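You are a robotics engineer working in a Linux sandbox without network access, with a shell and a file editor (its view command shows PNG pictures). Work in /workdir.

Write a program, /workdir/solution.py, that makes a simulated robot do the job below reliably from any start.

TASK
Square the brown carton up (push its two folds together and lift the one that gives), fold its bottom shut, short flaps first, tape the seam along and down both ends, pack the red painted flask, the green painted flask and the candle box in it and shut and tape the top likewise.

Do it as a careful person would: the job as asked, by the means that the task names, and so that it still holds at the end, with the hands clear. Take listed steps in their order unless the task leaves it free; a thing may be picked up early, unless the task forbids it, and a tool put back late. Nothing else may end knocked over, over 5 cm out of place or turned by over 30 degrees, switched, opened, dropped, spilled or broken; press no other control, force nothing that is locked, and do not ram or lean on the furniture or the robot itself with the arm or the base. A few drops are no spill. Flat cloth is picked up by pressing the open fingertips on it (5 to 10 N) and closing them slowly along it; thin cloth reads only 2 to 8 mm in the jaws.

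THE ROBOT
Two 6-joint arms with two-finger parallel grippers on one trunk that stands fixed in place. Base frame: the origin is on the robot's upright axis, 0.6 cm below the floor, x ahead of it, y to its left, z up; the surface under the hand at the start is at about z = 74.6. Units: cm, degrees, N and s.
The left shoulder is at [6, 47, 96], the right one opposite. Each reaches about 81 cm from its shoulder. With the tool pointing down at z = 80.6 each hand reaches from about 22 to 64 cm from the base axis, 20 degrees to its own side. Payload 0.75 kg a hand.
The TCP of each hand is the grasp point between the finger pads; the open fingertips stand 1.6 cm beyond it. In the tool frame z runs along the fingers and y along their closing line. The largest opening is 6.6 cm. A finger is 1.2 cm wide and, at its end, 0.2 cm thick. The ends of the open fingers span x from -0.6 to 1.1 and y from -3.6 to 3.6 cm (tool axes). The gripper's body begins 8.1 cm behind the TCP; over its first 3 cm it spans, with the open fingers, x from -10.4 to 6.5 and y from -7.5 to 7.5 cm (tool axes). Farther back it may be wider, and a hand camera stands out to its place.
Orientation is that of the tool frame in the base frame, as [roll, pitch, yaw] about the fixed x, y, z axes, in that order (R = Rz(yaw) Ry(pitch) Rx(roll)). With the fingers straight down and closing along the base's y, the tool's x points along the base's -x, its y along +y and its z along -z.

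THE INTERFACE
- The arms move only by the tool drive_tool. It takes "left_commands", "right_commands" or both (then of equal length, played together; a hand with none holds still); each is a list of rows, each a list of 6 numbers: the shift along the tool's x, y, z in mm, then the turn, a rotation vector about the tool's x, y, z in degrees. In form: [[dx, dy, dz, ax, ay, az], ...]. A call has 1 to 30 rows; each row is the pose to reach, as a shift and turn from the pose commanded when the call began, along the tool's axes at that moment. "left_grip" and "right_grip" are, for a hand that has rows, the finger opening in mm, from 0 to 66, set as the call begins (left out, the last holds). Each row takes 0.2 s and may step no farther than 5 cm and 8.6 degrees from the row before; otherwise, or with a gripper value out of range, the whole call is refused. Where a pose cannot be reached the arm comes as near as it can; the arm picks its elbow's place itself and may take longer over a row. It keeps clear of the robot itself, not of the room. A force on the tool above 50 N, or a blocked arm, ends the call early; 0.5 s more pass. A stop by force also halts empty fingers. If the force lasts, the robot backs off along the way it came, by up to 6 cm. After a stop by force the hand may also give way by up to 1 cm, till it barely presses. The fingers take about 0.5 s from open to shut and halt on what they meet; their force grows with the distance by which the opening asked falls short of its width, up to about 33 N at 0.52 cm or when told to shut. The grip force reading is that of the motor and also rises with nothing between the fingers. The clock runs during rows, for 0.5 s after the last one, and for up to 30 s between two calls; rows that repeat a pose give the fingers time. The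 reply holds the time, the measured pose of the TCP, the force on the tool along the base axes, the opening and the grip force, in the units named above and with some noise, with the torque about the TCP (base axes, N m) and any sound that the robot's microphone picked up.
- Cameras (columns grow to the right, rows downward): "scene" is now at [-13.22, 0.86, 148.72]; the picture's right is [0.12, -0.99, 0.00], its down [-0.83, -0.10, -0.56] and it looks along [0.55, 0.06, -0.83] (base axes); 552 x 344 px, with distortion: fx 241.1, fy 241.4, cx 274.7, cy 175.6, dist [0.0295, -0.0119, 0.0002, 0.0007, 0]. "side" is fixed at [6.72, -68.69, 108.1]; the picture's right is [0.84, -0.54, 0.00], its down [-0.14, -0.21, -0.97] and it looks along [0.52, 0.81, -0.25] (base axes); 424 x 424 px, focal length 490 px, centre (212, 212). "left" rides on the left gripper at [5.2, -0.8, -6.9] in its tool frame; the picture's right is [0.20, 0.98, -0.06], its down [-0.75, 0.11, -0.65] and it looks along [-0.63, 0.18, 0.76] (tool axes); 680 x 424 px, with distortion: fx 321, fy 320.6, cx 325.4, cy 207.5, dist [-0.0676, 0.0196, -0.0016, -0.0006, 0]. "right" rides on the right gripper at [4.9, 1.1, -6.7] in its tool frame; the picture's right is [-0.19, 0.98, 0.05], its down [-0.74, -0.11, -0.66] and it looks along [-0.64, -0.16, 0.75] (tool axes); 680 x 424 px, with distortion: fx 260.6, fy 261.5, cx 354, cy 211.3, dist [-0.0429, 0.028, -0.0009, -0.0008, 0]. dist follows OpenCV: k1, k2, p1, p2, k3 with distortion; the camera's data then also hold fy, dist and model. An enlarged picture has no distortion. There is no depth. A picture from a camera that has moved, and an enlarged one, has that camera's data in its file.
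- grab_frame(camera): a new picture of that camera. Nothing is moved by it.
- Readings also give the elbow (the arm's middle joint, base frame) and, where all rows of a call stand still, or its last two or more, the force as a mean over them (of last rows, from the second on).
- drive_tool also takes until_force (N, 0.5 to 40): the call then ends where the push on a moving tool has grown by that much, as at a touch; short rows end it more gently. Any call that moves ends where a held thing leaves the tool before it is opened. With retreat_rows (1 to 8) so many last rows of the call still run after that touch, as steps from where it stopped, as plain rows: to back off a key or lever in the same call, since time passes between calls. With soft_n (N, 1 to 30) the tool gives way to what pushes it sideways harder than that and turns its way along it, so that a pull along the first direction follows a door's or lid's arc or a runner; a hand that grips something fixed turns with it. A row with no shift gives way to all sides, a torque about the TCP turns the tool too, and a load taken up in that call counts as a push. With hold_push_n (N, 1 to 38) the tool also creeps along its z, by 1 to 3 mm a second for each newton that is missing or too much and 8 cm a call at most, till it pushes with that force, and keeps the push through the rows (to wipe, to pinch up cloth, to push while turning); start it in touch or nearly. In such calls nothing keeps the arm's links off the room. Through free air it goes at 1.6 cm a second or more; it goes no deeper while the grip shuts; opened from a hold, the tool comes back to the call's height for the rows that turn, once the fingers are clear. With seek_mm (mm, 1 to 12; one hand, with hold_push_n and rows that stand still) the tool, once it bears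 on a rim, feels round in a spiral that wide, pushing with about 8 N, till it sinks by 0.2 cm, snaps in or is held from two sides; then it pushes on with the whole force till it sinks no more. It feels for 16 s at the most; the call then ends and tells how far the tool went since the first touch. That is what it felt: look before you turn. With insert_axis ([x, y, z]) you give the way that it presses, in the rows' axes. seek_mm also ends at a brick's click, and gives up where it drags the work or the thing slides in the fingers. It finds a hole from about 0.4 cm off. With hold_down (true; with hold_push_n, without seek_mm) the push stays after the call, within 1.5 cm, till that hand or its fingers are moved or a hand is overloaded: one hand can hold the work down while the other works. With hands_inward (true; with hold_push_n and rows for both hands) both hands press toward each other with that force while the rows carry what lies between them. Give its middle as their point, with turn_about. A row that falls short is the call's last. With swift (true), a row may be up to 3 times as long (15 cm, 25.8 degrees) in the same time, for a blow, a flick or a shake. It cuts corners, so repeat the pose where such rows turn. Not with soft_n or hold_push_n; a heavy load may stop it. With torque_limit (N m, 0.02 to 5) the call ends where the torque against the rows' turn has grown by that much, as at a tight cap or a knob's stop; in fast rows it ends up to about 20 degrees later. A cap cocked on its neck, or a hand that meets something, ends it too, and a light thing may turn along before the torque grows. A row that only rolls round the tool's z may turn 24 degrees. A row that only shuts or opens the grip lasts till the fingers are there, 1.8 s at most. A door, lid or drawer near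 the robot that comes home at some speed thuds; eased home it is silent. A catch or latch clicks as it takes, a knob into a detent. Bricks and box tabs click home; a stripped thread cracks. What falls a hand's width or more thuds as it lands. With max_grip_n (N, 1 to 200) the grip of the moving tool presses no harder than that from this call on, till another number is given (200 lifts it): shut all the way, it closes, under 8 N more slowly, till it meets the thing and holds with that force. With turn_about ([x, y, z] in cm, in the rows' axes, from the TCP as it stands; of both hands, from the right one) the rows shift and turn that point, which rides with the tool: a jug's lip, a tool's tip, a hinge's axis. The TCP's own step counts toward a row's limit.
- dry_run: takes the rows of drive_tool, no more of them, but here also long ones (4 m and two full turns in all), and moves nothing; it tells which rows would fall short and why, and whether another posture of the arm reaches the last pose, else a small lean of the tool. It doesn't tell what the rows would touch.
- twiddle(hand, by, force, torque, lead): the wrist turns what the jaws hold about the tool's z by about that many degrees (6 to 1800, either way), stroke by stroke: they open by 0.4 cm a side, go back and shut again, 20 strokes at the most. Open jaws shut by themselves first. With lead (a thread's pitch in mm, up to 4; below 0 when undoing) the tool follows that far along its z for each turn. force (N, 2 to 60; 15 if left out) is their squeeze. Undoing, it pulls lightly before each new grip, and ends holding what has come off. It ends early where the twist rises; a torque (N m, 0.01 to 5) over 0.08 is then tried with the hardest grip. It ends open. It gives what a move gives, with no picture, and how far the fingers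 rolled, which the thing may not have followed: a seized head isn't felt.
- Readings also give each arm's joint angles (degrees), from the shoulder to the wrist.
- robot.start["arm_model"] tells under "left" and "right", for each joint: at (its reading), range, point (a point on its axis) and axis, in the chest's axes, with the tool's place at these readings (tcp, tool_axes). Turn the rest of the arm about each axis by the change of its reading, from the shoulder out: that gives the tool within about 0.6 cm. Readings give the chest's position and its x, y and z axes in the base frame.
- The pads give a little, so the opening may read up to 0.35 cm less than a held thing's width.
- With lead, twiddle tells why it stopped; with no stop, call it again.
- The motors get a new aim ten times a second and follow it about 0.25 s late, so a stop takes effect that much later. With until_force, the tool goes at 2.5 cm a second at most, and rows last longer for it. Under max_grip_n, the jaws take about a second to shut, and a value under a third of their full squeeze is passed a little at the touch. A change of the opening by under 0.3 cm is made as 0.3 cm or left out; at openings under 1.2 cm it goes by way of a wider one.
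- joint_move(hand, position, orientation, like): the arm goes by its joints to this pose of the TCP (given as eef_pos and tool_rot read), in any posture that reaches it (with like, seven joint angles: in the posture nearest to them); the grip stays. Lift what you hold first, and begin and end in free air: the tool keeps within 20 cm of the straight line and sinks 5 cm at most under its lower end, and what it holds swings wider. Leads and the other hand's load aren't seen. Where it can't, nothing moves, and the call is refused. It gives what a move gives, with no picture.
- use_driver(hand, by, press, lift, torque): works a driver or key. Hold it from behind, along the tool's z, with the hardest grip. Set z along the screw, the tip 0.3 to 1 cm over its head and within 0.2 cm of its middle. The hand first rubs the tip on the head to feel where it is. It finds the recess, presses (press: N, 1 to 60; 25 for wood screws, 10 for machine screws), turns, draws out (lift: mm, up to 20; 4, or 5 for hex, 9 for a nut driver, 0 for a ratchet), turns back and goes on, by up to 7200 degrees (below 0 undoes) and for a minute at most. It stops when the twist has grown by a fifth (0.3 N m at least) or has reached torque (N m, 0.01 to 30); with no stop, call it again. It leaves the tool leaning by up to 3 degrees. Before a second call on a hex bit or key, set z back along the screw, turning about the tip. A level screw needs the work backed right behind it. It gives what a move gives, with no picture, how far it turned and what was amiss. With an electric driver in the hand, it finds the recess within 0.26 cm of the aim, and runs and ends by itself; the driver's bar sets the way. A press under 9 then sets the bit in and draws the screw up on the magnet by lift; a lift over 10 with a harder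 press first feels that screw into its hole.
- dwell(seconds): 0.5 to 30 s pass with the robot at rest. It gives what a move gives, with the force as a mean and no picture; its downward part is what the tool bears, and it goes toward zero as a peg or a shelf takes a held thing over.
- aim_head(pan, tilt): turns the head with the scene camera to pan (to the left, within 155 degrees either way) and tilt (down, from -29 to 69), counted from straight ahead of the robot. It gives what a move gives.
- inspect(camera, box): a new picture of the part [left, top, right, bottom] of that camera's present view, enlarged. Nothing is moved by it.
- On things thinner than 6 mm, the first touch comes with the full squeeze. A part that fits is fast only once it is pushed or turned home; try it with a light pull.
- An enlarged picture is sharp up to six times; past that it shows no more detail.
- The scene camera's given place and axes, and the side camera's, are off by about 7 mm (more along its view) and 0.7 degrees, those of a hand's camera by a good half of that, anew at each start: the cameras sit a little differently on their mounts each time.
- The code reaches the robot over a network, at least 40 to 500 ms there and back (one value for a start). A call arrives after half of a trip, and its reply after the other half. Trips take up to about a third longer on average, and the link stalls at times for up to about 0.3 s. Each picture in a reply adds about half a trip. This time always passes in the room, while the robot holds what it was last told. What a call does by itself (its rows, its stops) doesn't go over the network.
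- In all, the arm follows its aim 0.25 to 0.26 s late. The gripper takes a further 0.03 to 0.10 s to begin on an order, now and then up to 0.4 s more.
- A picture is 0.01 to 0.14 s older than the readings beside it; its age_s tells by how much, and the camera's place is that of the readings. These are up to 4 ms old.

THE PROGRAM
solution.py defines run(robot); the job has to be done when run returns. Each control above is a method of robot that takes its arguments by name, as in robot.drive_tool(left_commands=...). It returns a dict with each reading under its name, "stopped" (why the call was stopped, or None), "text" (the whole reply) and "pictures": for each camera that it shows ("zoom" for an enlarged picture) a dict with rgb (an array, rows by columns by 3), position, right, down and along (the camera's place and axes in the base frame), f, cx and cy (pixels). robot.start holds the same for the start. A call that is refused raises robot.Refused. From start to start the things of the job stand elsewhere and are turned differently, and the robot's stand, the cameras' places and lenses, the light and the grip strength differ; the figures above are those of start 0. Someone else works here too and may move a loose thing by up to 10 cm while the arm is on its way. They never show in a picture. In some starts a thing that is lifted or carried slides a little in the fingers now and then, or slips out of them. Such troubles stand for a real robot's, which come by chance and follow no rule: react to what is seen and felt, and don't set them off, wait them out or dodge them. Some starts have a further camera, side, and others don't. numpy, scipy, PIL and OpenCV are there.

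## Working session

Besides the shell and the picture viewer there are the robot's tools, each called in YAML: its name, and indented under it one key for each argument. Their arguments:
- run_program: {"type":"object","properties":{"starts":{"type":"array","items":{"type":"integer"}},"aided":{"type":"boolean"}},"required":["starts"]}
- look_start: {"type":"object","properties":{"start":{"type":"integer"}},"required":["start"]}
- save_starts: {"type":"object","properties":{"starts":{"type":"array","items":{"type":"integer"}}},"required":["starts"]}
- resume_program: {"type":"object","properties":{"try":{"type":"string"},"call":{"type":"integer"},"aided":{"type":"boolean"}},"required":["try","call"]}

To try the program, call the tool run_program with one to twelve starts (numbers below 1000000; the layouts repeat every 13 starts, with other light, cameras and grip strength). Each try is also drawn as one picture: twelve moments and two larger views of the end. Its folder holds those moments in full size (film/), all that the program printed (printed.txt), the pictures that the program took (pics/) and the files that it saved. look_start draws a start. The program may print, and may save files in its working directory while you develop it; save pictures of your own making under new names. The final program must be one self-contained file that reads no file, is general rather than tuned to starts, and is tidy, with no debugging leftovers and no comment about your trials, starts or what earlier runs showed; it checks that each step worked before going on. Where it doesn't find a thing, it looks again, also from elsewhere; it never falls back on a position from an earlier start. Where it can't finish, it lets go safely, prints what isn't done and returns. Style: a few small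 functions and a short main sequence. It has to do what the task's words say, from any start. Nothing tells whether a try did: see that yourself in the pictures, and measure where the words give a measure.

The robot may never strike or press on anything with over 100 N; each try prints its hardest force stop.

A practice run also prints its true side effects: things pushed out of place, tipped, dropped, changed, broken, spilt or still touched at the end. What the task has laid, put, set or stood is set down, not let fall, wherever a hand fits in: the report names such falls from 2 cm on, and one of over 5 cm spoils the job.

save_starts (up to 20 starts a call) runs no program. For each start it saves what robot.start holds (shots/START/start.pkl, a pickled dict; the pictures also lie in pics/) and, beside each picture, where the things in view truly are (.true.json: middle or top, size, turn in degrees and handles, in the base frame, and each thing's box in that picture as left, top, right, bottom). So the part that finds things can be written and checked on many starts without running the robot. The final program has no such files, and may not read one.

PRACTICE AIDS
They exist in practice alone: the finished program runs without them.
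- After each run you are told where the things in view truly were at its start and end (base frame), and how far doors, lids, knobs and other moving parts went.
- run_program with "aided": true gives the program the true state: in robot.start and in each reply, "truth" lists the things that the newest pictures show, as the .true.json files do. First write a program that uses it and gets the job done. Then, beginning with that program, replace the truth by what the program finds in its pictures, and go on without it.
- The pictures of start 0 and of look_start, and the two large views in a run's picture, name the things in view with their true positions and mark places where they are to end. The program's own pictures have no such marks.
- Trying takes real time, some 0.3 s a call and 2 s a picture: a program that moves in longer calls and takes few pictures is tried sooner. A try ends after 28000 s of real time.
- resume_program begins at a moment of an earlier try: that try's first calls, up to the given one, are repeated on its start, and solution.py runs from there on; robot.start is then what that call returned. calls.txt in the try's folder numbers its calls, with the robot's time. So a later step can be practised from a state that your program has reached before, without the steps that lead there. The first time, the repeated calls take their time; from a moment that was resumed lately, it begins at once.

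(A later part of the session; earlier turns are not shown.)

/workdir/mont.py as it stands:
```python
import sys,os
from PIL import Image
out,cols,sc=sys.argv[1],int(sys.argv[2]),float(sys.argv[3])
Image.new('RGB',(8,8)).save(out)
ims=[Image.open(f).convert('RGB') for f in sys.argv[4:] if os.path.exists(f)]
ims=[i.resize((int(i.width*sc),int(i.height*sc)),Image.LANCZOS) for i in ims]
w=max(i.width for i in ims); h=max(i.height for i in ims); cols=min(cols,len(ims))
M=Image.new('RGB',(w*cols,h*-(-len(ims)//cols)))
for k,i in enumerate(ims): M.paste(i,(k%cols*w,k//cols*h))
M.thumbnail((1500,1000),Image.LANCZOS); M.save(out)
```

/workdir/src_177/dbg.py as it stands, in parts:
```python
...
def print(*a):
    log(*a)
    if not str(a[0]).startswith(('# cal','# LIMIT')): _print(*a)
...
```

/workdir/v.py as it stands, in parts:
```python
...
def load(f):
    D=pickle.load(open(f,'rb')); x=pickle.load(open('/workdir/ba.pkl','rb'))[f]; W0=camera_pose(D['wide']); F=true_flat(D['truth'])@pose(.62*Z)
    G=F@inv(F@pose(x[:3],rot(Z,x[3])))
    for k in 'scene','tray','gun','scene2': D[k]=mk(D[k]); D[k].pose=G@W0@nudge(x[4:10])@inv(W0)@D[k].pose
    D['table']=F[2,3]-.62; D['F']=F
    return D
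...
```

run_program:
  starts: [173,174,175,176,177,178]

```text
start 173: the program ran to its end; ended at 1354 s after 569 calls; force stops 0; side effects: none; picture: runs/177_start173/film.png
truly, at the start (base frame, cm): brown carton middle [39.0, -6.2, 73.9], turned -105.0 degrees; red painted flask middle [34.0, 25.3, 75.7], turned 82.0 degrees; brown carton inside top [35.1, -5.2, 81.6], turned -105.0 degrees; green painted flask middle [41.3, 22.8, 75.7], turned -95.0 degrees; candle box middle [48.1, 21.1, 75.9], turned 86.0 degrees; brown carton left bottom flap middle [31.9, -1.7, 74.6], turned to 0.0 degrees (shut 90.0, open 0.0); brown carton front bottom flap middle [30.9, -4.1, 73.9], turned to 0.0 degrees (shut 90.0, open 0.0); brown carton left wall middle [39.6, -3.8, 74.6], turned to 2.0 degrees (shut 90.0, open 0.0); brown carton back bottom flap middle [27.0, -18.6, 74.8], turned to 0.0 degrees (shut 90.0, open 0.0); brown carton back wall middle [35.2, -20.7, 74.8], turned to 178.0 degrees (shut 90.0, open 0.0); order tray middle [41.4, 21.7, 74.6], turned -103.0 degrees; brown carton left top flap middle [47.3, -5.8, 74.6], turned to 0.0 degrees (shut 90.0, open 0.0); brown carton front top flap middle [47.1, -8.3, 73.9], turned to 0.0 degrees (shut 90.0, open 0.0); brown carton back top flap middle [43.3, -22.8, 74.8], turned to 0.0 degrees (shut 90.0, open 0.0); checked cloth middle [58.3, 49.1, 75.8], its own corners [[65.0, 49.1, 76.8], [64.2, 41.5, 73.9], [64.7, 43.5, 76.6], [53.6, 59.7, 73.8]], 22% lying open; red tape gun middle [41.9, -43.5, 76.6], turned -44.0 degrees
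truly, at the end (base frame, cm): brown carton middle [35.8, -8.7, 78.5], turned 144.0 degrees; red painted flask middle [45.8, -5.9, 75.9], turned -125.0 degrees; brown carton inside top [40.3, -2.5, 74.5], turned 144.0 degrees; green painted flask middle [39.2, -1.7, 75.8], turned 60.0 degrees; candle box middle [42.5, -3.1, 78.9], turned 58.0 degrees; red tape gun middle [42.0, -43.3, 76.6], turned -43.0 degrees; order tray middle [40.4, 22.1, 74.6], turned -103.0 degrees; checked cloth middle [58.3, 49.1, 75.8], its own corners [[65.0, 49.1, 76.8], [64.2, 41.5, 73.9], [64.7, 43.5, 76.6], [53.6, 59.7, 73.8]], 22% lying open; brown carton front top flap middle [38.0, -5.6, 83.0], turned to 90.3 degrees (shut 90.0, open 0.0)
truly, parts that move: brown carton left bottom flap turns from 90 (shut) to 0 (open) degrees: 0 at the start, 0 to 95 on the way, 89.7 at the end; brown carton front bottom flap turns from 90 (shut) to 0 (open) degrees: 0 at the start, -1.5 to 90.5 on the way, 90 at the end; brown carton left wall turns from 90 (shut) to 0 (open) degrees: 2 at the start, 2 to 135 on the way, 87.9 at the end; brown carton back bottom flap turns from 90 (shut) to 0 (open) degrees: 0 at the start, -11.4 to 90.3 on the way, 90 at the end; brown carton back wall turns from 90 (shut) to 0 (open) degrees: 178 at the start, 45 to 178 on the way, 92.1 at the end; brown carton left top flap turns from 90 (shut) to 0 (open) degrees: 0 at the start, 0 to 95.4 on the way, 90 at the end; brown carton front top flap turns from 90 (shut) to 0 (open) degrees: 0 at the start, -100.5 to 90.3 on the way, 90.3 at the end; brown carton back top flap turns from 90 (shut) to 0 (open) degrees: 0 at the start, -0.8 to 90.5 on the way, 90.3 at the end
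The box is packed, and taped shut at the bottom and the top.

start 174: the program ran to its end; ended at 1267 s after 496 calls; force stops 0; side effects: none; picture: runs/177_start174/film.png
truly, at the start (base frame, cm): brown carton middle [47.4, 0.3, 75.0], turned -85.0 degrees; red painted flask middle [43.1, 28.6, 76.9], turned 75.0 degrees; brown carton inside top [43.5, 0.0, 82.7], turned -85.0 degrees; green painted flask middle [51.6, 26.0, 76.9], turned 78.0 degrees; candle box middle [60.5, 27.0, 76.8], turned -13.0 degrees; order tray middle [52.5, 26.0, 75.7], turned -92.0 degrees; brown carton left bottom flap middle [39.2, 2.1, 75.7], turned to 0.0 degrees (shut 90.0, open 0.0); brown carton left wall middle [47.2, 2.8, 75.7], turned to 2.0 degrees (shut 90.0, open 0.0); brown carton front bottom flap middle [39.1, -0.4, 75.0], turned to 0.0 degrees (shut 90.0, open 0.0); brown carton back bottom flap middle [40.5, -15.4, 75.9], turned to 0.0 degrees (shut 90.0, open 0.0); brown carton left top flap middle [55.1, 3.6, 75.7], turned to 0.0 degrees (shut 90.0, open 0.0); brown carton right bottom flap middle [41.1, -17.8, 75.3], turned to -0.0 degrees (shut 90.0, open 0.0); brown carton back wall middle [48.8, -14.6, 75.9], turned to 178.0 degrees (shut 90.0, open 0.0); brown carton front top flap middle [55.8, 1.1, 75.0], turned to 0.0 degrees (shut 90.0, open 0.0); brown carton right wall middle [49.1, -17.1, 75.3], turned to 2.0 degrees (shut 90.0, open 0.0); brown carton back top flap middle [57.2, -13.8, 75.9], turned to 0.0 degrees (shut 90.0, open 0.0)
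truly, at the end (base frame, cm): brown carton middle [45.9, 3.5, 79.6], turned -37.0 degrees; red painted flask middle [46.9, -6.9, 77.1], turned -126.0 degrees; brown carton inside top [41.3, -2.6, 75.6], turned -37.0 degrees; green painted flask middle [40.7, -2.6, 76.9], turned -133.0 degrees; candle box middle [42.7, -5.3, 79.7], turned -124.0 degrees; red tape gun middle [49.6, -38.5, 77.7], turned 10.0 degrees; order tray middle [52.5, 26.2, 75.7], turned -91.0 degrees; brown carton back top flap middle [39.2, -5.9, 84.1], turned to 90.3 degrees (shut 90.0, open 0.0); brown carton back wall middle [36.9, -9.0, 79.6], turned to 91.7 degrees (shut 90.0, open 0.0); brown carton right top flap middle [46.4, -6.7, 83.8], turned to 90.0 degrees (shut 90.0, open 0.0)
truly, parts that move: brown carton left bottom flap turns from 90 (shut) to 0 (open) degrees: 0 at the start, 0 to 94.9 on the way, 89.7 at the end; brown carton left wall turns from 90 (shut) to 0 (open) degrees: 2 at the start, 2 to 135 on the way, 88.3 at the end; brown carton front bottom flap turns from 90 (shut) to 0 (open) degrees: 0 at the start, 0 to 90.5 on the way, 90 at the end; brown carton back bottom flap turns from 90 (shut) to 0 (open) degrees: 0 at the start, -9.8 to 90.3 on the way, 90 at the end; brown carton left top flap turns from 90 (shut) to 0 (open) degrees: 0 at the start, -1.9 to 99 on the way, 90 at the end; brown carton right bottom flap turns from 90 (shut) to 0 (open) degrees: -0 at the start, -0.1 to 99.3 on the way, 89.7 at the end; brown carton back wall turns from 90 (shut) to 0 (open) degrees: 178 at the start, 45 to 178 on the way, 91.7 at the end; brown carton front top flap turns from 90 (shut) to 0 (open) degrees: 0 at the start, -4.2 to 90.5 on the way, 90.3 at the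 end
The box is packed, and taped shut at the bottom and the top.

start 175: the program ran to its end; ended at 1182 s after 463 calls; force stops 0; side effects: none; picture: runs/177_start175/film.png
truly, at the start (base frame, cm): brown carton middle [41.9, -7.6, 74.7], turned -68.0 degrees; red painted flask middle [51.0, 27.0, 76.7], turned 68.0 degrees; brown carton inside top [38.2, -9.1, 82.4], turned -68.0 degrees; green painted flask middle [42.5, 28.6, 76.7], turned -96.0 degrees; candle box middle [57.7, 25.7, 76.6], turned 85.0 degrees; order tray middle [50.0, 25.6, 75.4], turned -101.0 degrees; brown carton left bottom flap middle [33.5, -8.3, 75.4], turned to 0.0 degrees (shut 90.0, open 0.0); brown carton front bottom flap middle [34.1, -10.8, 74.7], turned to 0.0 degrees (shut 90.0, open 0.0); brown carton left wall middle [40.9, -5.3, 75.4], turned to 2.0 degrees (shut 90.0, open 0.0); brown carton left top flap middle [48.3, -2.3, 75.4], turned to 0.0 degrees (shut 90.0, open 0.0); brown carton front top flap middle [49.6, -4.5, 74.7], turned to 0.0 degrees (shut 90.0, open 0.0); brown carton back bottom flap middle [39.6, -24.7, 75.6], turned to 0.0 degrees (shut 90.0, open 0.0); brown carton back wall middle [47.4, -21.6, 75.6], turned to 178.0 degrees (shut 90.0, open 0.0); brown carton back top flap middle [55.2, -18.4, 75.6], turned to 0.0 degrees (shut 90.0, open 0.0); checked cloth middle [67.9, 48.2, 76.6], its own corners [[74.7, 47.9, 77.6], [73.5, 40.4, 74.7], [74.1, 42.4, 77.4], [63.7, 59.0, 74.6]], 22% lying open
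truly, at the end (base frame, cm): brown carton middle [45.8, 3.5, 79.3], turned -36.0 degrees; red painted flask middle [47.0, -6.6, 76.8], turned 53.0 degrees; brown carton inside top [41.2, -2.7, 75.3], turned -36.0 degrees; green painted flask middle [40.5, -2.1, 76.7], turned 60.0 degrees; candle box middle [45.4, -2.4, 79.1], turned 48.0 degrees; red tape gun middle [45.4, -41.8, 77.4], turned -53.0 degrees; order tray middle [50.0, 25.6, 75.4], turned -101.0 degrees; brown carton back top flap middle [39.4, -6.2, 83.8], turned to 90.3 degrees (shut 90.0, open 0.0); brown carton back wall middle [37.2, -9.3, 79.3], turned to 92.4 degrees (shut 90.0, open 0.0); brown carton right top flap middle [46.5, -6.8, 83.5], turned to 90.0 degrees (shut 90.0, open 0.0)
truly, parts that move: brown carton left bottom flap turns from 90 (shut) to 0 (open) degrees: 0 at the start, 0 to 95.5 on the way, 89.7 at the end; brown carton front bottom flap turns from 90 (shut) to 0 (open) degrees: 0 at the start, -0.3 to 90.5 on the way, 90 at the end; brown carton left wall turns from 90 (shut) to 0 (open) degrees: 2 at the start, 2 to 135 on the way, 87.6 at the end; brown carton left top flap turns from 90 (shut) to 0 (open) degrees: 0 at the start, -1.2 to 97.1 on the way, 90 at the end; brown carton front top flap turns from 90 (shut) to 0 (open) degrees: 0 at the start, -3 to 90.5 on the way, 90.3 at the end; brown carton back bottom flap turns from 90 (shut) to 0 (open) degrees: 0 at the start, -10.6 to 90.3 on the way, 90 at the end; brown carton back wall turns from 90 (shut) to 0 (open) degrees: 178 at the start, 45 to 178 on the way, 92.4 at the end; brown carton back top flap turns from 90 (shut) to 0 (open) degrees: 0 at the start, -99.8 to 90.3 on the way, 90.3 at the end
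The box is packed, and taped shut at the bottom and the top.

start 176: the program ran to its end; ended at 1105 s after 486 calls; force stops 0; side effects: none; picture: runs/177_start176/film.png
truly, at the start (base frame, cm): brown carton middle [39.1, -0.7, 73.3], turned -103.0 degrees; red painted flask middle [29.8, 24.0, 75.2], turned 99.0 degrees; brown carton inside top [35.2, 0.2, 81.0], turned -103.0 degrees; green painted flask middle [37.6, 24.7, 75.2], turned -76.0 degrees; candle box middle [44.9, 27.3, 75.1], turned 88.0 degrees; brown carton left bottom flap middle [31.8, 3.5, 74.0], turned to 0.0 degrees (shut 90.0, open 0.0); brown carton front bottom flap middle [30.9, 1.1, 73.3], turned to 0.0 degrees (shut 90.0, open 0.0); brown carton back bottom flap middle [27.7, -13.5, 74.2], turned to 0.0 degrees (shut 90.0, open 0.0); brown carton left wall middle [39.6, 1.8, 74.0], turned to 2.0 degrees (shut 90.0, open 0.0); order tray middle [37.8, 25.8, 73.9], turned -78.0 degrees; brown carton back wall middle [35.8, -15.3, 74.2], turned to 178.0 degrees (shut 90.0, open 0.0); brown carton right wall middle [35.3, -17.8, 73.6], turned to 2.0 degrees (shut 90.0, open 0.0); brown carton left top flap middle [47.4, 0.0, 74.0], turned to 0.0 degrees (shut 90.0, open 0.0); brown carton front top flap middle [47.3, -2.5, 73.3], turned to 0.0 degrees (shut 90.0, open 0.0); brown carton back top flap middle [44.0, -17.1, 74.2], turned to 0.0 degrees (shut 90.0, open 0.0); checked cloth middle [53.1, 54.8, 75.2], its own corners [[59.8, 55.4, 76.2], [59.7, 47.8, 73.3], [60.0, 49.8, 76.0], [47.5, 64.9, 73.2]], 22% lying open
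truly, at the end (base frame, cm): brown carton middle [44.4, 4.1, 77.9], turned -36.0 degrees; red painted flask middle [45.2, -5.6, 75.5], turned 52.0 degrees; brown carton inside top [39.9, -2.1, 73.9], turned -36.0 degrees; green painted flask middle [39.9, -1.5, 75.3], turned -117.0 degrees; candle box middle [42.5, -3.8, 78.5], turned 54.0 degrees; red tape gun middle [47.6, -36.2, 76.0], turned 31.0 degrees; order tray middle [37.8, 25.7, 73.9], turned -78.0 degrees; checked cloth middle [53.1, 54.8, 75.2], its own corners [[59.8, 55.4, 76.2], [59.7, 47.8, 73.3], [60.0, 49.8, 76.0], [47.5, 64.9, 73.2]], 22% lying open; brown carton back top flap middle [38.1, -5.7, 82.4], turned to 90.3 degrees (shut 90.0, open 0.0); brown carton back wall middle [35.9, -8.8, 77.9], turned to 92.5 degrees (shut 90.0, open 0.0)
truly, parts that move: brown carton left bottom flap turns from 90 (shut) to 0 (open) degrees: 0 at the start, 0 to 95.3 on the way, 89.7 at the end; brown carton front bottom flap turns from 90 (shut) to 0 (open) degrees: 0 at the start, -1.5 to 90.5 on the way, 90 at the end; brown carton back bottom flap turns from 90 (shut) to 0 (open) degrees: 0 at the start, -10.5 to 90.3 on the way, 90 at the end; brown carton left wall turns from 90 (shut) to 0 (open) degrees: 2 at the start, 2 to 135 on the way, 87.5 at the end; brown carton back wall turns from 90 (shut) to 0 (open) degrees: 178 at the start, 45 to 178 on the way, 92.5 at the end; brown carton right wall turns from 90 (shut) to 0 (open) degrees: 2 at the start, 2 to 135 on the way, 87.5 at the end; brown carton left top flap turns from 90 (shut) to 0 (open) degrees: 0 at the start, -1.6 to 96.1 on the way, 90 at the end; brown carton front top flap turns from 90 (shut) to 0 (open) degrees: 0 at the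 start, -1.7 to 90.4 on the way, 90.3 at the end
The box is packed, and taped shut at the bottom and the top.

start 177: the program ran to its end; ended at 1118 s after 456 calls; force stops 0; side effects: none; picture: runs/177_start177/film.png
truly, at the start (base frame, cm): brown carton middle [47.0, -7.4, 74.0], turned -95.0 degrees; red painted flask middle [42.3, 24.8, 76.0], turned 86.0 degrees; brown carton inside top [43.0, -7.0, 81.7], turned -95.0 degrees; green painted flask middle [50.5, 26.2, 76.0], turned -99.0 degrees; candle box middle [59.6, 25.7, 75.9], turned 111.0 degrees; order tray middle [51.3, 25.8, 74.7], turned -90.0 degrees; brown carton left bottom flap middle [39.2, -4.2, 74.7], turned to 0.0 degrees (shut 90.0, open 0.0); brown carton front bottom flap middle [38.6, -6.7, 74.0], turned to 0.0 degrees (shut 90.0, open 0.0); brown carton back bottom flap middle [37.4, -21.6, 74.9], turned to 0.0 degrees (shut 90.0, open 0.0); brown carton left wall middle [47.2, -4.9, 74.7], turned to 2.0 degrees (shut 90.0, open 0.0); brown carton back wall middle [45.7, -22.3, 74.9], turned to 178.0 degrees (shut 90.0, open 0.0); brown carton left top flap middle [55.2, -5.6, 74.7], turned to 0.0 degrees (shut 90.0, open 0.0); brown carton front top flap middle [55.3, -8.1, 74.0], turned to 0.0 degrees (shut 90.0, open 0.0); brown carton back top flap middle [54.1, -23.0, 74.9], turned to 0.0 degrees (shut 90.0, open 0.0); checked cloth middle [66.6, 50.1, 75.9], its own corners [[73.4, 50.1, 76.9], [72.6, 42.6, 74.0], [73.1, 44.6, 76.7], [62.0, 60.7, 73.9]], 22% lying open; red tape gun middle [49.1, -42.2, 76.8], turned 50.0 degrees
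truly, at the end (base frame, cm): brown carton middle [46.0, 3.6, 78.6], turned -34.0 degrees; red painted flask middle [46.2, -4.9, 76.2], turned 77.0 degrees; brown carton inside top [41.7, -2.8, 74.6], turned -34.0 degrees; green painted flask middle [40.0, -1.2, 77.2], turned -131.0 degrees; candle box middle [44.7, -4.4, 79.3], turned 46.0 degrees; red tape gun middle [49.6, -42.4, 76.8], turned 49.0 degrees; order tray middle [50.8, 25.8, 74.7], turned -91.0 degrees; brown carton back top flap middle [39.9, -6.3, 83.1], turned to 90.3 degrees (shut 90.0, open 0.0); brown carton back wall middle [37.7, -9.4, 78.6], turned to 92.0 degrees (shut 90.0, open 0.0); brown carton right top flap middle [47.1, -6.6, 82.8], turned to 90.0 degrees (shut 90.0, open 0.0)
truly, parts that move: brown carton left bottom flap turns from 90 (shut) to 0 (open) degrees: 0 at the start, 0 to 95 on the way, 89.7 at the end; brown carton front bottom flap turns from 90 (shut) to 0 (open) degrees: 0 at the start, 0 to 90.5 on the way, 90 at the end; brown carton back bottom flap turns from 90 (shut) to 0 (open) degrees: 0 at the start, -9.5 to 90.3 on the way, 90 at the end; brown carton left wall turns from 90 (shut) to 0 (open) degrees: 2 at the start, 2 to 135 on the way, 88 at the end; brown carton back wall turns from 90 (shut) to 0 (open) degrees: 178 at the start, 45 to 178 on the way, 92 at the end; brown carton left top flap turns from 90 (shut) to 0 (open) degrees: 0 at the start, -3.8 to 98.1 on the way, 90 at the end; brown carton front top flap turns from 90 (shut) to 0 (open) degrees: 0 at the start, -2.4 to 90.5 on the way, 90.3 at the end; brown carton back top flap turns from 90 (shut) to 0 (open) degrees: 0 at the start, -99.6 to 90.3 on the way, 90.3 at the end
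The box is packed, and taped shut at the bottom and the top.

start 178: the program ran to its end; ended at 1128 s after 480 calls; force stops 0; side effects: none; picture: runs/177_start178/film.png
truly, at the start (base frame, cm): brown carton middle [41.9, -3.5, 74.5], turned -82.0 degrees; red painted flask middle [43.5, 27.5, 76.5], turned 88.0 degrees; brown carton inside top [38.0, -4.0, 82.2], turned -82.0 degrees; green painted flask middle [35.8, 26.5, 76.5], turned -108.0 degrees; candle box middle [50.1, 26.6, 76.4], turned -93.0 degrees; order tray middle [43.5, 27.5, 75.2], turned -91.0 degrees; brown carton left bottom flap middle [33.6, -2.1, 75.2], turned to 0.0 degrees (shut 90.0, open 0.0); brown carton front bottom flap middle [33.6, -4.6, 74.5], turned to 0.0 degrees (shut 90.0, open 0.0); brown carton left wall middle [41.5, -1.0, 75.2], turned to 2.0 degrees (shut 90.0, open 0.0); brown carton left top flap middle [49.5, 0.0, 75.2], turned to 0.0 degrees (shut 90.0, open 0.0); brown carton back bottom flap middle [35.6, -19.5, 75.4], turned to 0.0 degrees (shut 90.0, open 0.0); brown carton front top flap middle [50.2, -2.4, 74.5], turned to 0.0 degrees (shut 90.0, open 0.0); brown carton back wall middle [43.9, -18.4, 75.4], turned to 178.0 degrees (shut 90.0, open 0.0); brown carton back top flap middle [52.2, -17.2, 75.4], turned to 0.0 degrees (shut 90.0, open 0.0)
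truly, at the end (base frame, cm): brown carton middle [44.6, 3.8, 79.1], turned -34.0 degrees; red painted flask middle [46.0, -6.5, 76.7], turned 59.0 degrees; brown carton inside top [40.3, -2.6, 75.1], turned -34.0 degrees; green painted flask middle [40.4, -2.0, 76.5], turned 55.0 degrees; candle box middle [43.0, -3.3, 79.6], turned -131.0 degrees; red tape gun middle [47.5, -40.4, 77.2], turned 4.0 degrees; order tray middle [43.8, 27.0, 75.2], turned -93.0 degrees; checked cloth middle [56.9, 52.9, 76.4], its own corners [[63.7, 53.5, 77.4], [63.4, 45.8, 74.5], [63.8, 47.9, 77.2], [51.4, 63.1, 74.4]], 22% lying open; brown carton back top flap middle [38.7, -6.1, 83.6], turned to 90.3 degrees (shut 90.0, open 0.0); brown carton back wall middle [36.5, -9.3, 79.1], turned to 92.6 degrees (shut 90.0, open 0.0); brown carton right top flap middle [45.8, -6.5, 83.3], turned to 90.0 degrees (shut 90.0, open 0.0)
truly, parts that move: brown carton left bottom flap turns from 90 (shut) to 0 (open) degrees: 0 at the start, 0 to 94 on the way, 89.7 at the end; brown carton front bottom flap turns from 90 (shut) to 0 (open) degrees: 0 at the start, -0.7 to 90.4 on the way, 90 at the end; brown carton left wall turns from 90 (shut) to 0 (open) degrees: 2 at the start, 2 to 135 on the way, 87.4 at the end; brown carton left top flap turns from 90 (shut) to 0 (open) degrees: 0 at the start, -1 to 97.6 on the way, 90 at the end; brown carton back bottom flap turns from 90 (shut) to 0 (open) degrees: 0 at the start, -11.3 to 90.3 on the way, 90 at the end; brown carton front top flap turns from 90 (shut) to 0 (open) degrees: 0 at the start, -4.5 to 90.4 on the way, 90.3 at the end; brown carton back wall turns from 90 (shut) to 0 (open) degrees: 178 at the start, 45 to 178 on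 the way, 92.6 at the end; brown carton back top flap turns from 90 (shut) to 0 (open) degrees: 0 at the start, -97.9 to 90.3 on the way, 90.3 at the end
The box is packed, and taped shut at the bottom and the top.
```

```bash
cd /workdir && f=""; for s in 173 174 175 176 177 178; do d=runs/177_start$s/pics; f="$f $(ls $d/*zoom.png | sort -V | tail -1) $(ls $d/*right.png | sort -V | tail -1)"; done; python3 mont.py /tmp/a.png 4 0.6 $f
```

```text
(no output)
```

View /tmp/a.png

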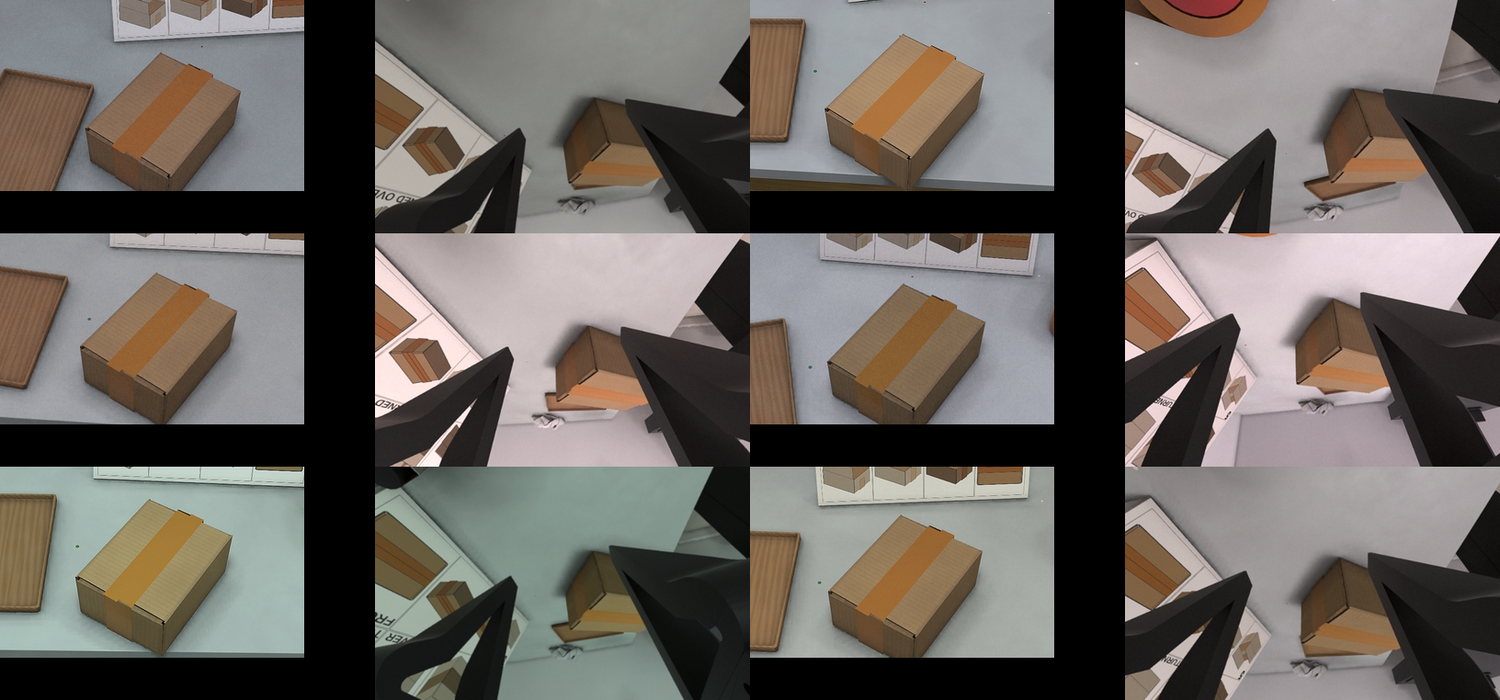

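run_program:
  starts: [179,180,181,182,183,184]

```text
start 179: the program ran to its end; ended at 1073 s after 465 calls; force stops 0; side effects: none; picture: runs/178_start179/film.png
truly, at the start (base frame, cm): brown carton middle [41.9, -7.1, 73.8], turned -88.0 degrees; red painted flask middle [36.4, 18.4, 75.8], turned 90.0 degrees; brown carton inside top [38.0, -7.3, 81.5], turned -88.0 degrees; green painted flask middle [45.2, 17.8, 75.8], turned -101.0 degrees; candle box middle [54.1, 17.4, 75.6], turned 82.0 degrees; order tray middle [45.1, 18.8, 74.5], turned -93.0 degrees; brown carton left bottom flap middle [33.9, -4.9, 74.5], turned to 0.0 degrees (shut 90.0, open 0.0); brown carton front bottom flap middle [33.6, -7.4, 73.8], turned to 0.0 degrees (shut 90.0, open 0.0); brown carton left wall middle [41.9, -4.6, 74.5], turned to 2.0 degrees (shut 90.0, open 0.0); brown carton back bottom flap middle [34.1, -22.4, 74.7], turned to 0.0 degrees (shut 90.0, open 0.0); brown carton back wall middle [42.5, -22.1, 74.7], turned to 178.0 degrees (shut 90.0, open 0.0); brown carton left top flap middle [49.8, -4.3, 74.5], turned to 0.0 degrees (shut 90.0, open 0.0); brown carton front top flap middle [50.3, -6.8, 73.8], turned to 0.0 degrees (shut 90.0, open 0.0); brown carton back top flap middle [50.9, -21.8, 74.7], turned to 0.0 degrees (shut 90.0, open 0.0); brown carton right top flap middle [50.6, -24.3, 74.1], turned to -0.0 degrees (shut 90.0, open 0.0); checked cloth middle [65.9, 44.7, 75.7], its own corners [[72.7, 44.3, 76.7], [71.4, 36.8, 73.8], [72.0, 38.8, 76.5], [61.9, 55.5, 73.7]], 22% lying open
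truly, at the end (base frame, cm): brown carton middle [45.2, 2.7, 78.4], turned -35.0 degrees; red painted flask middle [46.2, -6.9, 76.0], turned 55.0 degrees; brown carton inside top [40.8, -3.6, 74.4], turned -35.0 degrees; green painted flask middle [40.6, -3.2, 75.7], turned -129.0 degrees; candle box middle [43.2, -4.9, 79.1], turned 52.0 degrees; red tape gun middle [42.2, -44.8, 76.5], turned 50.0 degrees; order tray middle [45.1, 18.8, 74.5], turned -93.0 degrees; brown carton back top flap middle [39.1, -7.1, 82.9], turned to 90.3 degrees (shut 90.0, open 0.0); brown carton back wall middle [36.9, -10.2, 78.4], turned to 92.5 degrees (shut 90.0, open 0.0); brown carton right top flap middle [46.2, -7.6, 82.6], turned to 90.0 degrees (shut 90.0, open 0.0)
truly, parts that move: brown carton left bottom flap turns from 90 (shut) to 0 (open) degrees: 0 at the start, 0 to 93.4 on the way, 89.7 at the end; brown carton front bottom flap turns from 90 (shut) to 0 (open) degrees: 0 at the start, 0 to 90.4 on the way, 90 at the end; brown carton left wall turns from 90 (shut) to 0 (open) degrees: 2 at the start, 2 to 135 on the way, 87.5 at the end; brown carton back bottom flap turns from 90 (shut) to 0 (open) degrees: 0 at the start, -9.5 to 90.3 on the way, 90 at the end; brown carton back wall turns from 90 (shut) to 0 (open) degrees: 178 at the start, 45 to 178 on the way, 92.5 at the end; brown carton left top flap turns from 90 (shut) to 0 (open) degrees: 0 at the start, -2.5 to 97 on the way, 90 at the end; brown carton front top flap turns from 90 (shut) to 0 (open) degrees: 0 at the start, -3.2 to 90.4 on the way, 90.3 at the end; brown carton back top flap turns from 90 (shut) to 0 (open) degrees: 0 at the start, -99.2 to 90.3 on the way, 90.3 at the end
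The box is packed, and taped shut at the bottom and the top.

start 180: the program ran to its end; ended at 1262 s after 522 calls; force stops 0; side effects: none; picture: runs/178_start180/film.png
truly, at the start (base frame, cm): brown carton middle [39.8, -2.1, 74.1], turned -57.0 degrees; red painted flask middle [42.8, 31.7, 76.0], turned 88.0 degrees; brown carton inside top [36.4, -4.2, 81.7], turned -57.0 degrees; green painted flask middle [34.8, 27.9, 76.0], turned 94.0 degrees; candle box middle [49.9, 33.0, 76.0], turned 89.0 degrees; order tray middle [42.7, 29.9, 74.7], turned -87.0 degrees; brown carton left bottom flap middle [31.7, -4.3, 74.7], turned to 0.0 degrees (shut 90.0, open 0.0); brown carton left wall middle [38.4, 0.0, 74.7], turned to 2.0 degrees (shut 90.0, open 0.0); brown carton front bottom flap middle [32.7, -6.6, 74.1], turned to 0.0 degrees (shut 90.0, open 0.0); brown carton left top flap middle [45.1, 4.3, 74.7], turned to 0.0 degrees (shut 90.0, open 0.0); brown carton front top flap middle [46.8, 2.4, 74.1], turned to 0.0 degrees (shut 90.0, open 0.0); brown carton back bottom flap middle [40.8, -19.2, 75.0], turned to 0.0 degrees (shut 90.0, open 0.0); brown carton back wall middle [47.8, -14.7, 75.0], turned to 178.0 degrees (shut 90.0, open 0.0); brown carton right bottom flap middle [42.4, -21.2, 74.3], turned to -0.0 degrees (shut 90.0, open 0.0); brown carton back top flap middle [54.9, -10.2, 75.0], turned to 0.0 degrees (shut 90.0, open 0.0); brown carton right top flap middle [55.9, -12.6, 74.3], turned to -0.0 degrees (shut 90.0, open 0.0)
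truly, at the end (base frame, cm): brown carton middle [45.1, 3.5, 78.6], turned -35.0 degrees; red painted flask middle [46.9, -6.8, 76.2], turned -124.0 degrees; brown carton inside top [40.7, -2.7, 74.7], turned -35.0 degrees; green painted flask middle [40.5, -1.8, 76.1], turned 60.0 degrees; candle box middle [42.9, -4.2, 79.3], turned 56.0 degrees; red tape gun middle [46.5, -33.9, 76.8], turned 0.0 degrees; order tray middle [42.2, 29.8, 74.7], turned -86.0 degrees; brown carton back top flap middle [39.0, -6.2, 83.2], turned to 90.3 degrees (shut 90.0, open 0.0); brown carton back wall middle [36.8, -9.4, 78.6], turned to 92.3 degrees (shut 90.0, open 0.0); checked cloth middle [56.2, 57.1, 75.9], its own corners [[62.9, 57.8, 77.0], [62.9, 50.2, 74.0], [63.2, 52.2, 76.8], [50.5, 67.2, 74.0]], 22% lying open; brown carton right top flap middle [46.1, -6.7, 82.8], turned to 90.0 degrees (shut 90.0, open 0.0)
truly, parts that move: brown carton left bottom flap turns from 90 (shut) to 0 (open) degrees: 0 at the start, 0 to 93.1 on the way, 89.7 at the end; brown carton left wall turns from 90 (shut) to 0 (open) degrees: 2 at the start, 2 to 135 on the way, 87.7 at the end; brown carton front bottom flap turns from 90 (shut) to 0 (open) degrees: 0 at the start, -0.4 to 90.4 on the way, 90 at the end; brown carton left top flap turns from 90 (shut) to 0 (open) degrees: 0 at the start, -1.3 to 97 on the way, 90 at the end; brown carton front top flap turns from 90 (shut) to 0 (open) degrees: 0 at the start, -3.4 to 90.5 on the way, 90.3 at the end; brown carton back bottom flap turns from 90 (shut) to 0 (open) degrees: 0 at the start, -8.7 to 90.3 on the way, 90 at the end; brown carton back wall turns from 90 (shut) to 0 (open) degrees: 178 at the start, 45 to 178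 on the way, 92.3 at the end; brown carton right bottom flap turns from 90 (shut) to 0 (open) degrees: -0 at the start, -0 to 96.6 on the way, 89.7 at the end
Trying again at 928 s: a finger has landed on something.
The box is packed, and taped shut at the bottom and the top.

start 181: the program ran to its end; ended at 1154 s after 461 calls; force stops 0; side effects: none; picture: runs/178_start181/film.png
truly, at the start (base frame, cm): brown carton middle [44.7, -6.1, 73.2], turned -109.0 degrees; red painted flask middle [39.6, 21.6, 75.0], turned 97.0 degrees; brown carton inside top [41.0, -4.8, 80.8], turned -109.0 degrees; green painted flask middle [48.5, 21.8, 75.0], turned -93.0 degrees; candle box middle [56.3, 21.0, 74.9], turned 81.0 degrees; order tray middle [47.0, 22.2, 73.8], turned -90.0 degrees; brown carton left bottom flap middle [38.0, -1.1, 73.8], turned to 0.0 degrees (shut 90.0, open 0.0); brown carton front bottom flap middle [36.8, -3.3, 73.2], turned to 0.0 degrees (shut 90.0, open 0.0); brown carton back bottom flap middle [31.8, -17.4, 74.1], turned to 0.0 degrees (shut 90.0, open 0.0); brown carton left wall middle [45.6, -3.7, 73.8], turned to 2.0 degrees (shut 90.0, open 0.0); brown carton back wall middle [39.7, -20.2, 74.1], turned to 178.0 degrees (shut 90.0, open 0.0); checked cloth middle [64.8, 47.1, 75.0], its own corners [[71.6, 46.9, 76.1], [70.5, 39.4, 73.1], [71.1, 41.4, 75.9], [60.4, 57.8, 73.1]], 22% lying open; brown carton left top flap middle [53.1, -6.4, 73.8], turned to 0.0 degrees (shut 90.0, open 0.0); brown carton front top flap middle [52.6, -8.9, 73.2], turned to 0.0 degrees (shut 90.0, open 0.0); brown carton back top flap middle [47.7, -23.0, 74.1], turned to 0.0 degrees (shut 90.0, open 0.0)
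truly, at the end (base frame, cm): brown carton middle [45.6, 3.9, 77.7], turned -36.0 degrees; red painted flask middle [46.2, -5.8, 75.2], turned 52.0 degrees; brown carton inside top [41.0, -2.3, 73.8], turned -36.0 degrees; green painted flask middle [41.1, -1.7, 75.0], turned -129.0 degrees; candle box middle [44.1, -3.7, 78.0], turned 54.0 degrees; red tape gun middle [45.0, -46.0, 75.9], turned -7.0 degrees; order tray middle [47.0, 22.2, 73.8], turned -90.0 degrees; brown carton back top flap middle [39.3, -5.8, 82.3], turned to 90.3 degrees (shut 90.0, open 0.0); brown carton back wall middle [37.0, -8.8, 77.7], turned to 92.5 degrees (shut 90.0, open 0.0); brown carton right top flap middle [46.3, -6.4, 81.9], turned to 90.0 degrees (shut 90.0, open 0.0)
truly, parts that move: brown carton left bottom flap turns from 90 (shut) to 0 (open) degrees: 0 at the start, 0 to 95.8 on the way, 89.7 at the end; brown carton front bottom flap turns from 90 (shut) to 0 (open) degrees: 0 at the start, -0.4 to 90.5 on the way, 90 at the end; brown carton back bottom flap turns from 90 (shut) to 0 (open) degrees: 0 at the start, -12 to 90.3 on the way, 90 at the end; brown carton left wall turns from 90 (shut) to 0 (open) degrees: 2 at the start, 2 to 135 on the way, 87.5 at the end; brown carton back wall turns from 90 (shut) to 0 (open) degrees: 178 at the start, 45 to 178 on the way, 92.5 at the end; brown carton left top flap turns from 90 (shut) to 0 (open) degrees: 0 at the start, -2.2 to 98.5 on the way, 90 at the end; brown carton front top flap turns from 90 (shut) to 0 (open) degrees: 0 at the start, -3.5 to 90.4 on the way, 90.3 at the end; brown carton back top flap turns from 90 (shut) to 0 (open) degrees: 0 at the start, -101.5 to 90.3 on the way, 90.3 at the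 end
The box is packed, and taped shut at the bottom and the top.

start 182: the program ran to its end; ended at 1139 s after 488 calls; force stops 0; side effects: none; picture: runs/178_start182/film.png
truly, at the start (base frame, cm): brown carton middle [48.3, -3.1, 74.8], turned -82.0 degrees; red painted flask middle [40.6, 32.4, 76.7], turned 63.0 degrees; brown carton inside top [44.4, -3.6, 82.4], turned -82.0 degrees; green painted flask middle [48.3, 29.0, 76.7], turned 78.0 degrees; candle box middle [54.5, 25.6, 76.5], turned 77.0 degrees; order tray middle [47.8, 27.6, 75.4], turned -113.0 degrees; brown carton left bottom flap middle [40.1, -1.6, 75.4], turned to 0.0 degrees (shut 90.0, open 0.0); brown carton front bottom flap middle [40.0, -4.2, 74.8], turned to 0.0 degrees (shut 90.0, open 0.0); brown carton back bottom flap middle [42.0, -19.0, 75.7], turned to 0.0 degrees (shut 90.0, open 0.0); checked cloth middle [65.1, 53.6, 76.6], its own corners [[71.8, 53.9, 77.7], [71.3, 46.3, 74.7], [71.7, 48.3, 77.5], [60.0, 64.0, 74.7]], 22% lying open; brown carton right bottom flap middle [42.8, -21.5, 75.0], turned to -0.0 degrees (shut 90.0, open 0.0); brown carton left wall middle [48.0, -0.6, 75.4], turned to 2.0 degrees (shut 90.0, open 0.0); brown carton back wall middle [50.3, -17.9, 75.7], turned to 178.0 degrees (shut 90.0, open 0.0); brown carton right wall middle [50.7, -20.4, 75.0], turned to 2.0 degrees (shut 90.0, open 0.0); brown carton left top flap middle [55.9, 0.5, 75.4], turned to 0.0 degrees (shut 90.0, open 0.0); brown carton front top flap middle [56.6, -1.9, 74.8], turned to 0.0 degrees (shut 90.0, open 0.0)
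truly, at the end (base frame, cm): brown carton middle [46.3, 2.7, 79.3], turned -36.0 degrees; red painted flask middle [46.6, -7.6, 76.9], turned 53.0 degrees; brown carton inside top [41.8, -3.6, 75.4], turned -36.0 degrees; green painted flask middle [40.9, -2.9, 76.8], turned 60.0 degrees; candle box middle [45.2, -3.6, 79.6], turned 49.0 degrees; red tape gun middle [52.2, -40.9, 77.5], turned -39.0 degrees; order tray middle [47.7, 27.6, 75.4], turned -113.0 degrees; brown carton back top flap middle [39.9, -7.0, 83.9], turned to 90.3 degrees (shut 90.0, open 0.0); brown carton back wall middle [37.7, -10.1, 79.3], turned to 91.7 degrees (shut 90.0, open 0.0); brown carton right top flap middle [47.1, -7.5, 83.5], turned to 90.0 degrees (shut 90.0, open 0.0)
truly, parts that move: brown carton left bottom flap turns from 90 (shut) to 0 (open) degrees: 0 at the start, 0 to 93.2 on the way, 89.7 at the end; brown carton front bottom flap turns from 90 (shut) to 0 (open) degrees: 0 at the start, 0 to 90.5 on the way, 90 at the end; brown carton back bottom flap turns from 90 (shut) to 0 (open) degrees: 0 at the start, -9.5 to 90.3 on the way, 90 at the end; brown carton right bottom flap turns from 90 (shut) to 0 (open) degrees: -0 at the start, -0 to 96.9 on the way, 89.7 at the end; brown carton left wall turns from 90 (shut) to 0 (open) degrees: 2 at the start, 2 to 135 on the way, 88.3 at the end; brown carton back wall turns from 90 (shut) to 0 (open) degrees: 178 at the start, 45 to 178 on the way, 91.7 at the end; brown carton right wall turns from 90 (shut) to 0 (open) degrees: 2 at the start, 2 to 135 on the way, 88.3 at the end; brown carton left top flap turns from 90 (shut) to 0 (open) degrees: 0 at the start, -3.8 to 97.6 on the way, 90 at the end
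Trying again at 817 s: the fingers missed it.
The box is packed, and taped shut at the bottom and the top.

start 183: the program ran to its end; ended at 1641 s after 677 calls; force stops 0; side effects: none; picture: runs/178_start183/film.png
truly, at the start (base frame, cm): brown carton middle [40.1, -3.1, 74.6], turned -102.0 degrees; red painted flask middle [46.1, 19.7, 76.5], turned -88.0 degrees; brown carton inside top [36.3, -2.3, 82.2], turned -102.0 degrees; green painted flask middle [38.2, 21.5, 76.5], turned -91.0 degrees; candle box middle [54.5, 23.7, 76.3], turned 78.0 degrees; brown carton back bottom flap middle [28.7, -16.0, 75.5], turned to 0.0 degrees (shut 90.0, open 0.0); brown carton front bottom flap middle [32.0, -1.3, 74.6], turned to 0.0 degrees (shut 90.0, open 0.0); brown carton left bottom flap middle [32.9, 1.0, 75.2], turned to 0.0 degrees (shut 90.0, open 0.0); brown carton back wall middle [36.9, -17.8, 75.5], turned to 178.0 degrees (shut 90.0, open 0.0); brown carton left wall middle [40.7, -0.7, 75.2], turned to 2.0 degrees (shut 90.0, open 0.0); order tray middle [46.8, 20.5, 75.2], turned -86.0 degrees; brown carton back top flap middle [45.1, -19.6, 75.5], turned to 0.0 degrees (shut 90.0, open 0.0); brown carton left top flap middle [48.5, -2.4, 75.2], turned to 0.0 degrees (shut 90.0, open 0.0); brown carton front top flap middle [48.3, -4.9, 74.6], turned to 0.0 degrees (shut 90.0, open 0.0)
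truly, at the end (base frame, cm): brown carton middle [45.5, 2.9, 79.1], turned -37.0 degrees; red painted flask middle [35.1, 0.5, 76.8], turned 56.0 degrees; brown carton inside top [40.9, -3.2, 75.2], turned -37.0 degrees; green painted flask middle [41.4, -4.5, 76.6], turned -120.0 degrees; candle box middle [38.6, -2.8, 79.7], turned -121.0 degrees; red tape gun middle [40.3, -42.2, 77.3], turned -56.0 degrees; order tray middle [44.4, 21.2, 75.2], turned -88.0 degrees; brown carton back top flap middle [38.8, -6.5, 83.7], turned to 90.3 degrees (shut 90.0, open 0.0); brown carton back wall middle [36.5, -9.5, 79.1], turned to 91.1 degrees (shut 90.0, open 0.0); brown carton right top flap middle [46.1, -7.2, 83.3], turned to 90.0 degrees (shut 90.0, open 0.0)
truly, parts that move: brown carton back bottom flap turns from 90 (shut) to 0 (open) degrees: 0 at the start, -9.2 to 90.3 on the way, 90 at the end; brown carton front bottom flap turns from 90 (shut) to 0 (open) degrees: 0 at the start, -0.5 to 90.6 on the way, 90 at the end; brown carton left bottom flap turns from 90 (shut) to 0 (open) degrees: 0 at the start, 0 to 95 on the way, 89.7 at the end; brown carton back wall turns from 90 (shut) to 0 (open) degrees: 178 at the start, 45 to 178 on the way, 91.1 at the end; brown carton left wall turns from 90 (shut) to 0 (open) degrees: 2 at the start, 2 to 135 on the way, 88.9 at the end; brown carton back top flap turns from 90 (shut) to 0 (open) degrees: 0 at the start, -0.7 to 90.5 on the way, 90.3 at the end; brown carton left top flap turns from 90 (shut) to 0 (open) degrees: 0 at the start, 0 to 95.3 on the way, 90 at the end; brown carton front top flap turns from 90 (shut) to 0 (open) degrees: 0 at the start, -100.8 to 90.3 on the way, 90.3 at the end
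The box is packed, and taped shut at the bottom and the top.

start 184: the program ran to its end; ended at 1189 s after 502 calls; force stops 1, the hardest at 56 N; side effects: none; picture: runs/178_start184/film.png
truly, at the start (base frame, cm): brown carton middle [45.2, -2.2, 75.1], turned -90.0 degrees; red painted flask middle [49.3, 22.9, 77.1], turned 73.0 degrees; brown carton inside top [41.2, -2.1, 82.8], turned -90.0 degrees; green painted flask middle [41.1, 27.8, 77.1], turned -84.0 degrees; candle box middle [57.5, 23.0, 77.0], turned -122.0 degrees; brown carton left bottom flap middle [37.2, 0.4, 75.8], turned to 0.0 degrees (shut 90.0, open 0.0); brown carton front bottom flap middle [36.8, -2.1, 75.1], turned to 0.0 degrees (shut 90.0, open 0.0); order tray middle [49.0, 24.3, 75.8], turned -99.0 degrees; brown carton back bottom flap middle [36.7, -17.1, 76.0], turned to 0.0 degrees (shut 90.0, open 0.0); brown carton left wall middle [45.2, 0.4, 75.8], turned to 2.0 degrees (shut 90.0, open 0.0); brown carton right bottom flap middle [37.1, -19.6, 75.4], turned to -0.0 degrees (shut 90.0, open 0.0); brown carton back wall middle [45.1, -17.1, 76.0], turned to 178.0 degrees (shut 90.0, open 0.0); brown carton left top flap middle [53.2, 0.3, 75.8], turned to 0.0 degrees (shut 90.0, open 0.0); brown carton front top flap middle [53.6, -2.2, 75.1], turned to 0.0 degrees (shut 90.0, open 0.0); brown carton back top flap middle [53.5, -17.2, 76.0], turned to 0.0 degrees (shut 90.0, open 0.0)
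truly, at the end (base frame, cm): brown carton middle [45.5, 3.6, 79.7], turned -37.0 degrees; red painted flask middle [46.5, -6.5, 77.2], turned 54.0 degrees; brown carton inside top [40.9, -2.5, 75.7], turned -37.0 degrees; green painted flask middle [40.5, -2.2, 77.1], turned 55.0 degrees; candle box middle [43.8, -3.7, 80.2], turned 49.0 degrees; red tape gun middle [47.2, -42.0, 77.8], turned -11.0 degrees; order tray middle [48.5, 24.5, 75.8], turned -98.0 degrees; brown carton back top flap middle [39.1, -6.0, 84.2], turned to 90.3 degrees (shut 90.0, open 0.0); brown carton back wall middle [36.8, -9.1, 79.7], turned to 92.5 degrees (shut 90.0, open 0.0); brown carton right top flap middle [46.2, -6.7, 83.8], turned to 90.0 degrees (shut 90.0, open 0.0)
truly, parts that move: brown carton left bottom flap turns from 90 (shut) to 0 (open) degrees: 0 at the start, 0 to 94.7 on the way, 89.7 at the end; brown carton front bottom flap turns from 90 (shut) to 0 (open) degrees: 0 at the start, -0.8 to 90.5 on the way, 90 at the end; brown carton back bottom flap turns from 90 (shut) to 0 (open) degrees: 0 at the start, -9.6 to 90.3 on the way, 90 at the end; brown carton left wall turns from 90 (shut) to 0 (open) degrees: 2 at the start, 2 to 135 on the way, 87.5 at the end; brown carton right bottom flap turns from 90 (shut) to 0 (open) degrees: -0 at the start, -0.1 to 95 on the way, 89.7 at the end; brown carton back wall turns from 90 (shut) to 0 (open) degrees: 178 at the start, 45 to 178 on the way, 92.5 at the end; brown carton left top flap turns from 90 (shut) to 0 (open) degrees: 0 at the start, -2 to 97.3 on the way, 90 at the end; brown carton front top flap turns from 90 (shut) to 0 (open) degrees: 0 at the start, -3.6 to 90.4 on the way, 90.3 at the end
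Trying again at 511 s: stopped in row 4 (right hand): the force on the tool passed its limit at 56 N (the readings are from after the stop); the commanded pose is now the measured one.
The box is packed, and taped shut at the bottom and the top.
```

```bash
cd /workdir && cmp solution.py sol_177.py && cat > /tmp/chk.py <<'E'
import glob,json,cv2,numpy as np,sys,os
def sheet(starts,out):
    rows=[]
    for s in starts:
        d=glob.glob(f'runs/17[78]_start{s}')[0]+'/pics'
        R=sorted(glob.glob(d+'/*_right.png'),key=lambda f:int(os.path.basename(f).split('_')[0]))
        Zs=sorted(glob.glob(d+'/*_zoom.png'),key=lambda f:int(os.path.basename(f).split('_')[0]))
        L=sorted(int(os.path.basename(f).split('_')[0]) for f in glob.glob(d+'/*_left.png'))
        n=lambda f:int(os.path.basename(f).split('_')[0])
        last=json.load(open(R[-1][:-3]+'json'))
        key=[k for k in last if 'along' in k][0]
        C=[f for f in R if n(f)>100 and np.dot(json.load(open(f[:-3]+'json'))[key],last[key])>.97]
        pack=[k for k in L if k>100][0]
        bot=[f for f in C if n(f)<pack]; top=[f for f in C if n(f)>L[-1]]
        print(s,'bottom checks',[n(f) for f in bot],'top checks',[n(f) for f in top])
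        ims=[]
        for f in bot[-1],top[-1]:
            z=cv2.imread([g for g in Zs if n(g)<n(f)][-1]); h,w=z.shape[:2]
            z=cv2.resize(z[:,int(w*.18):int(w*.88)],(300,260))
            r=cv2.imread(f)[140:360,290:540]; r=np.uint8(255*(cv2.resize(r,(300,260),interpolation=cv2.INTER_CUBIC)/255)**.65)[::-1,::-1]
            ims+=[z,r]
        im=np.hstack(ims).copy(); cv2.putText(im,str(s),(4,24),0,.8,(0,0,255),2); rows.append(im)
    cv2.imwrite(out,np.vstack(rows))
sheet(range(173,179),'/tmp/a.png'); sheet(range(179,185),'/tmp/b.png')
E
python3 /tmp/chk.py; awk '$2>470 && $2<515' runs/178_start184/calls.txt
```

```text
173 bottom checks [258, 349] top checks [625]
174 bottom checks [282] top checks [552]
175 bottom checks [266] top checks [515]
176 bottom checks [259] top checks [537]
177 bottom checks [259] top checks [509]
178 bottom checks [261] top checks [531]
179 bottom checks [267] top checks [517]
180 bottom checks [278] top checks [577]
181 bottom checks [259] top checks [514]
182 bottom checks [255] top checks [542]
183 bottom checks [275, 375] top checks [641, 736]
184 bottom checks [268, 273] top checks [556]
203 470.2 s drive_tool
204 471.6 s drive_tool
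205 474.0 s drive_tool
206 475.8 s drive_tool
207 476.8 s drive_tool
208 479.7 s drive_tool
209 482.9 s drive_tool
210 487.3 s drive_tool
211 488.2 s joint_move
212 489.5 s drive_tool
213 490.3 s joint_move
214 491.1 s drive_tool
215 491.9 s joint_move
216 498.5 s drive_tool
217 500.5 s drive_tool
218 501.3 s joint_move
219 503.5 s drive_tool
220 504.2 s joint_move
221 508.5 s drive_tool
222 510.9 s drive_tool
223 511.7 s drive_tool
224 511.7 s inspect
225 512.8 s inspect
226 513.2 s inspect
```

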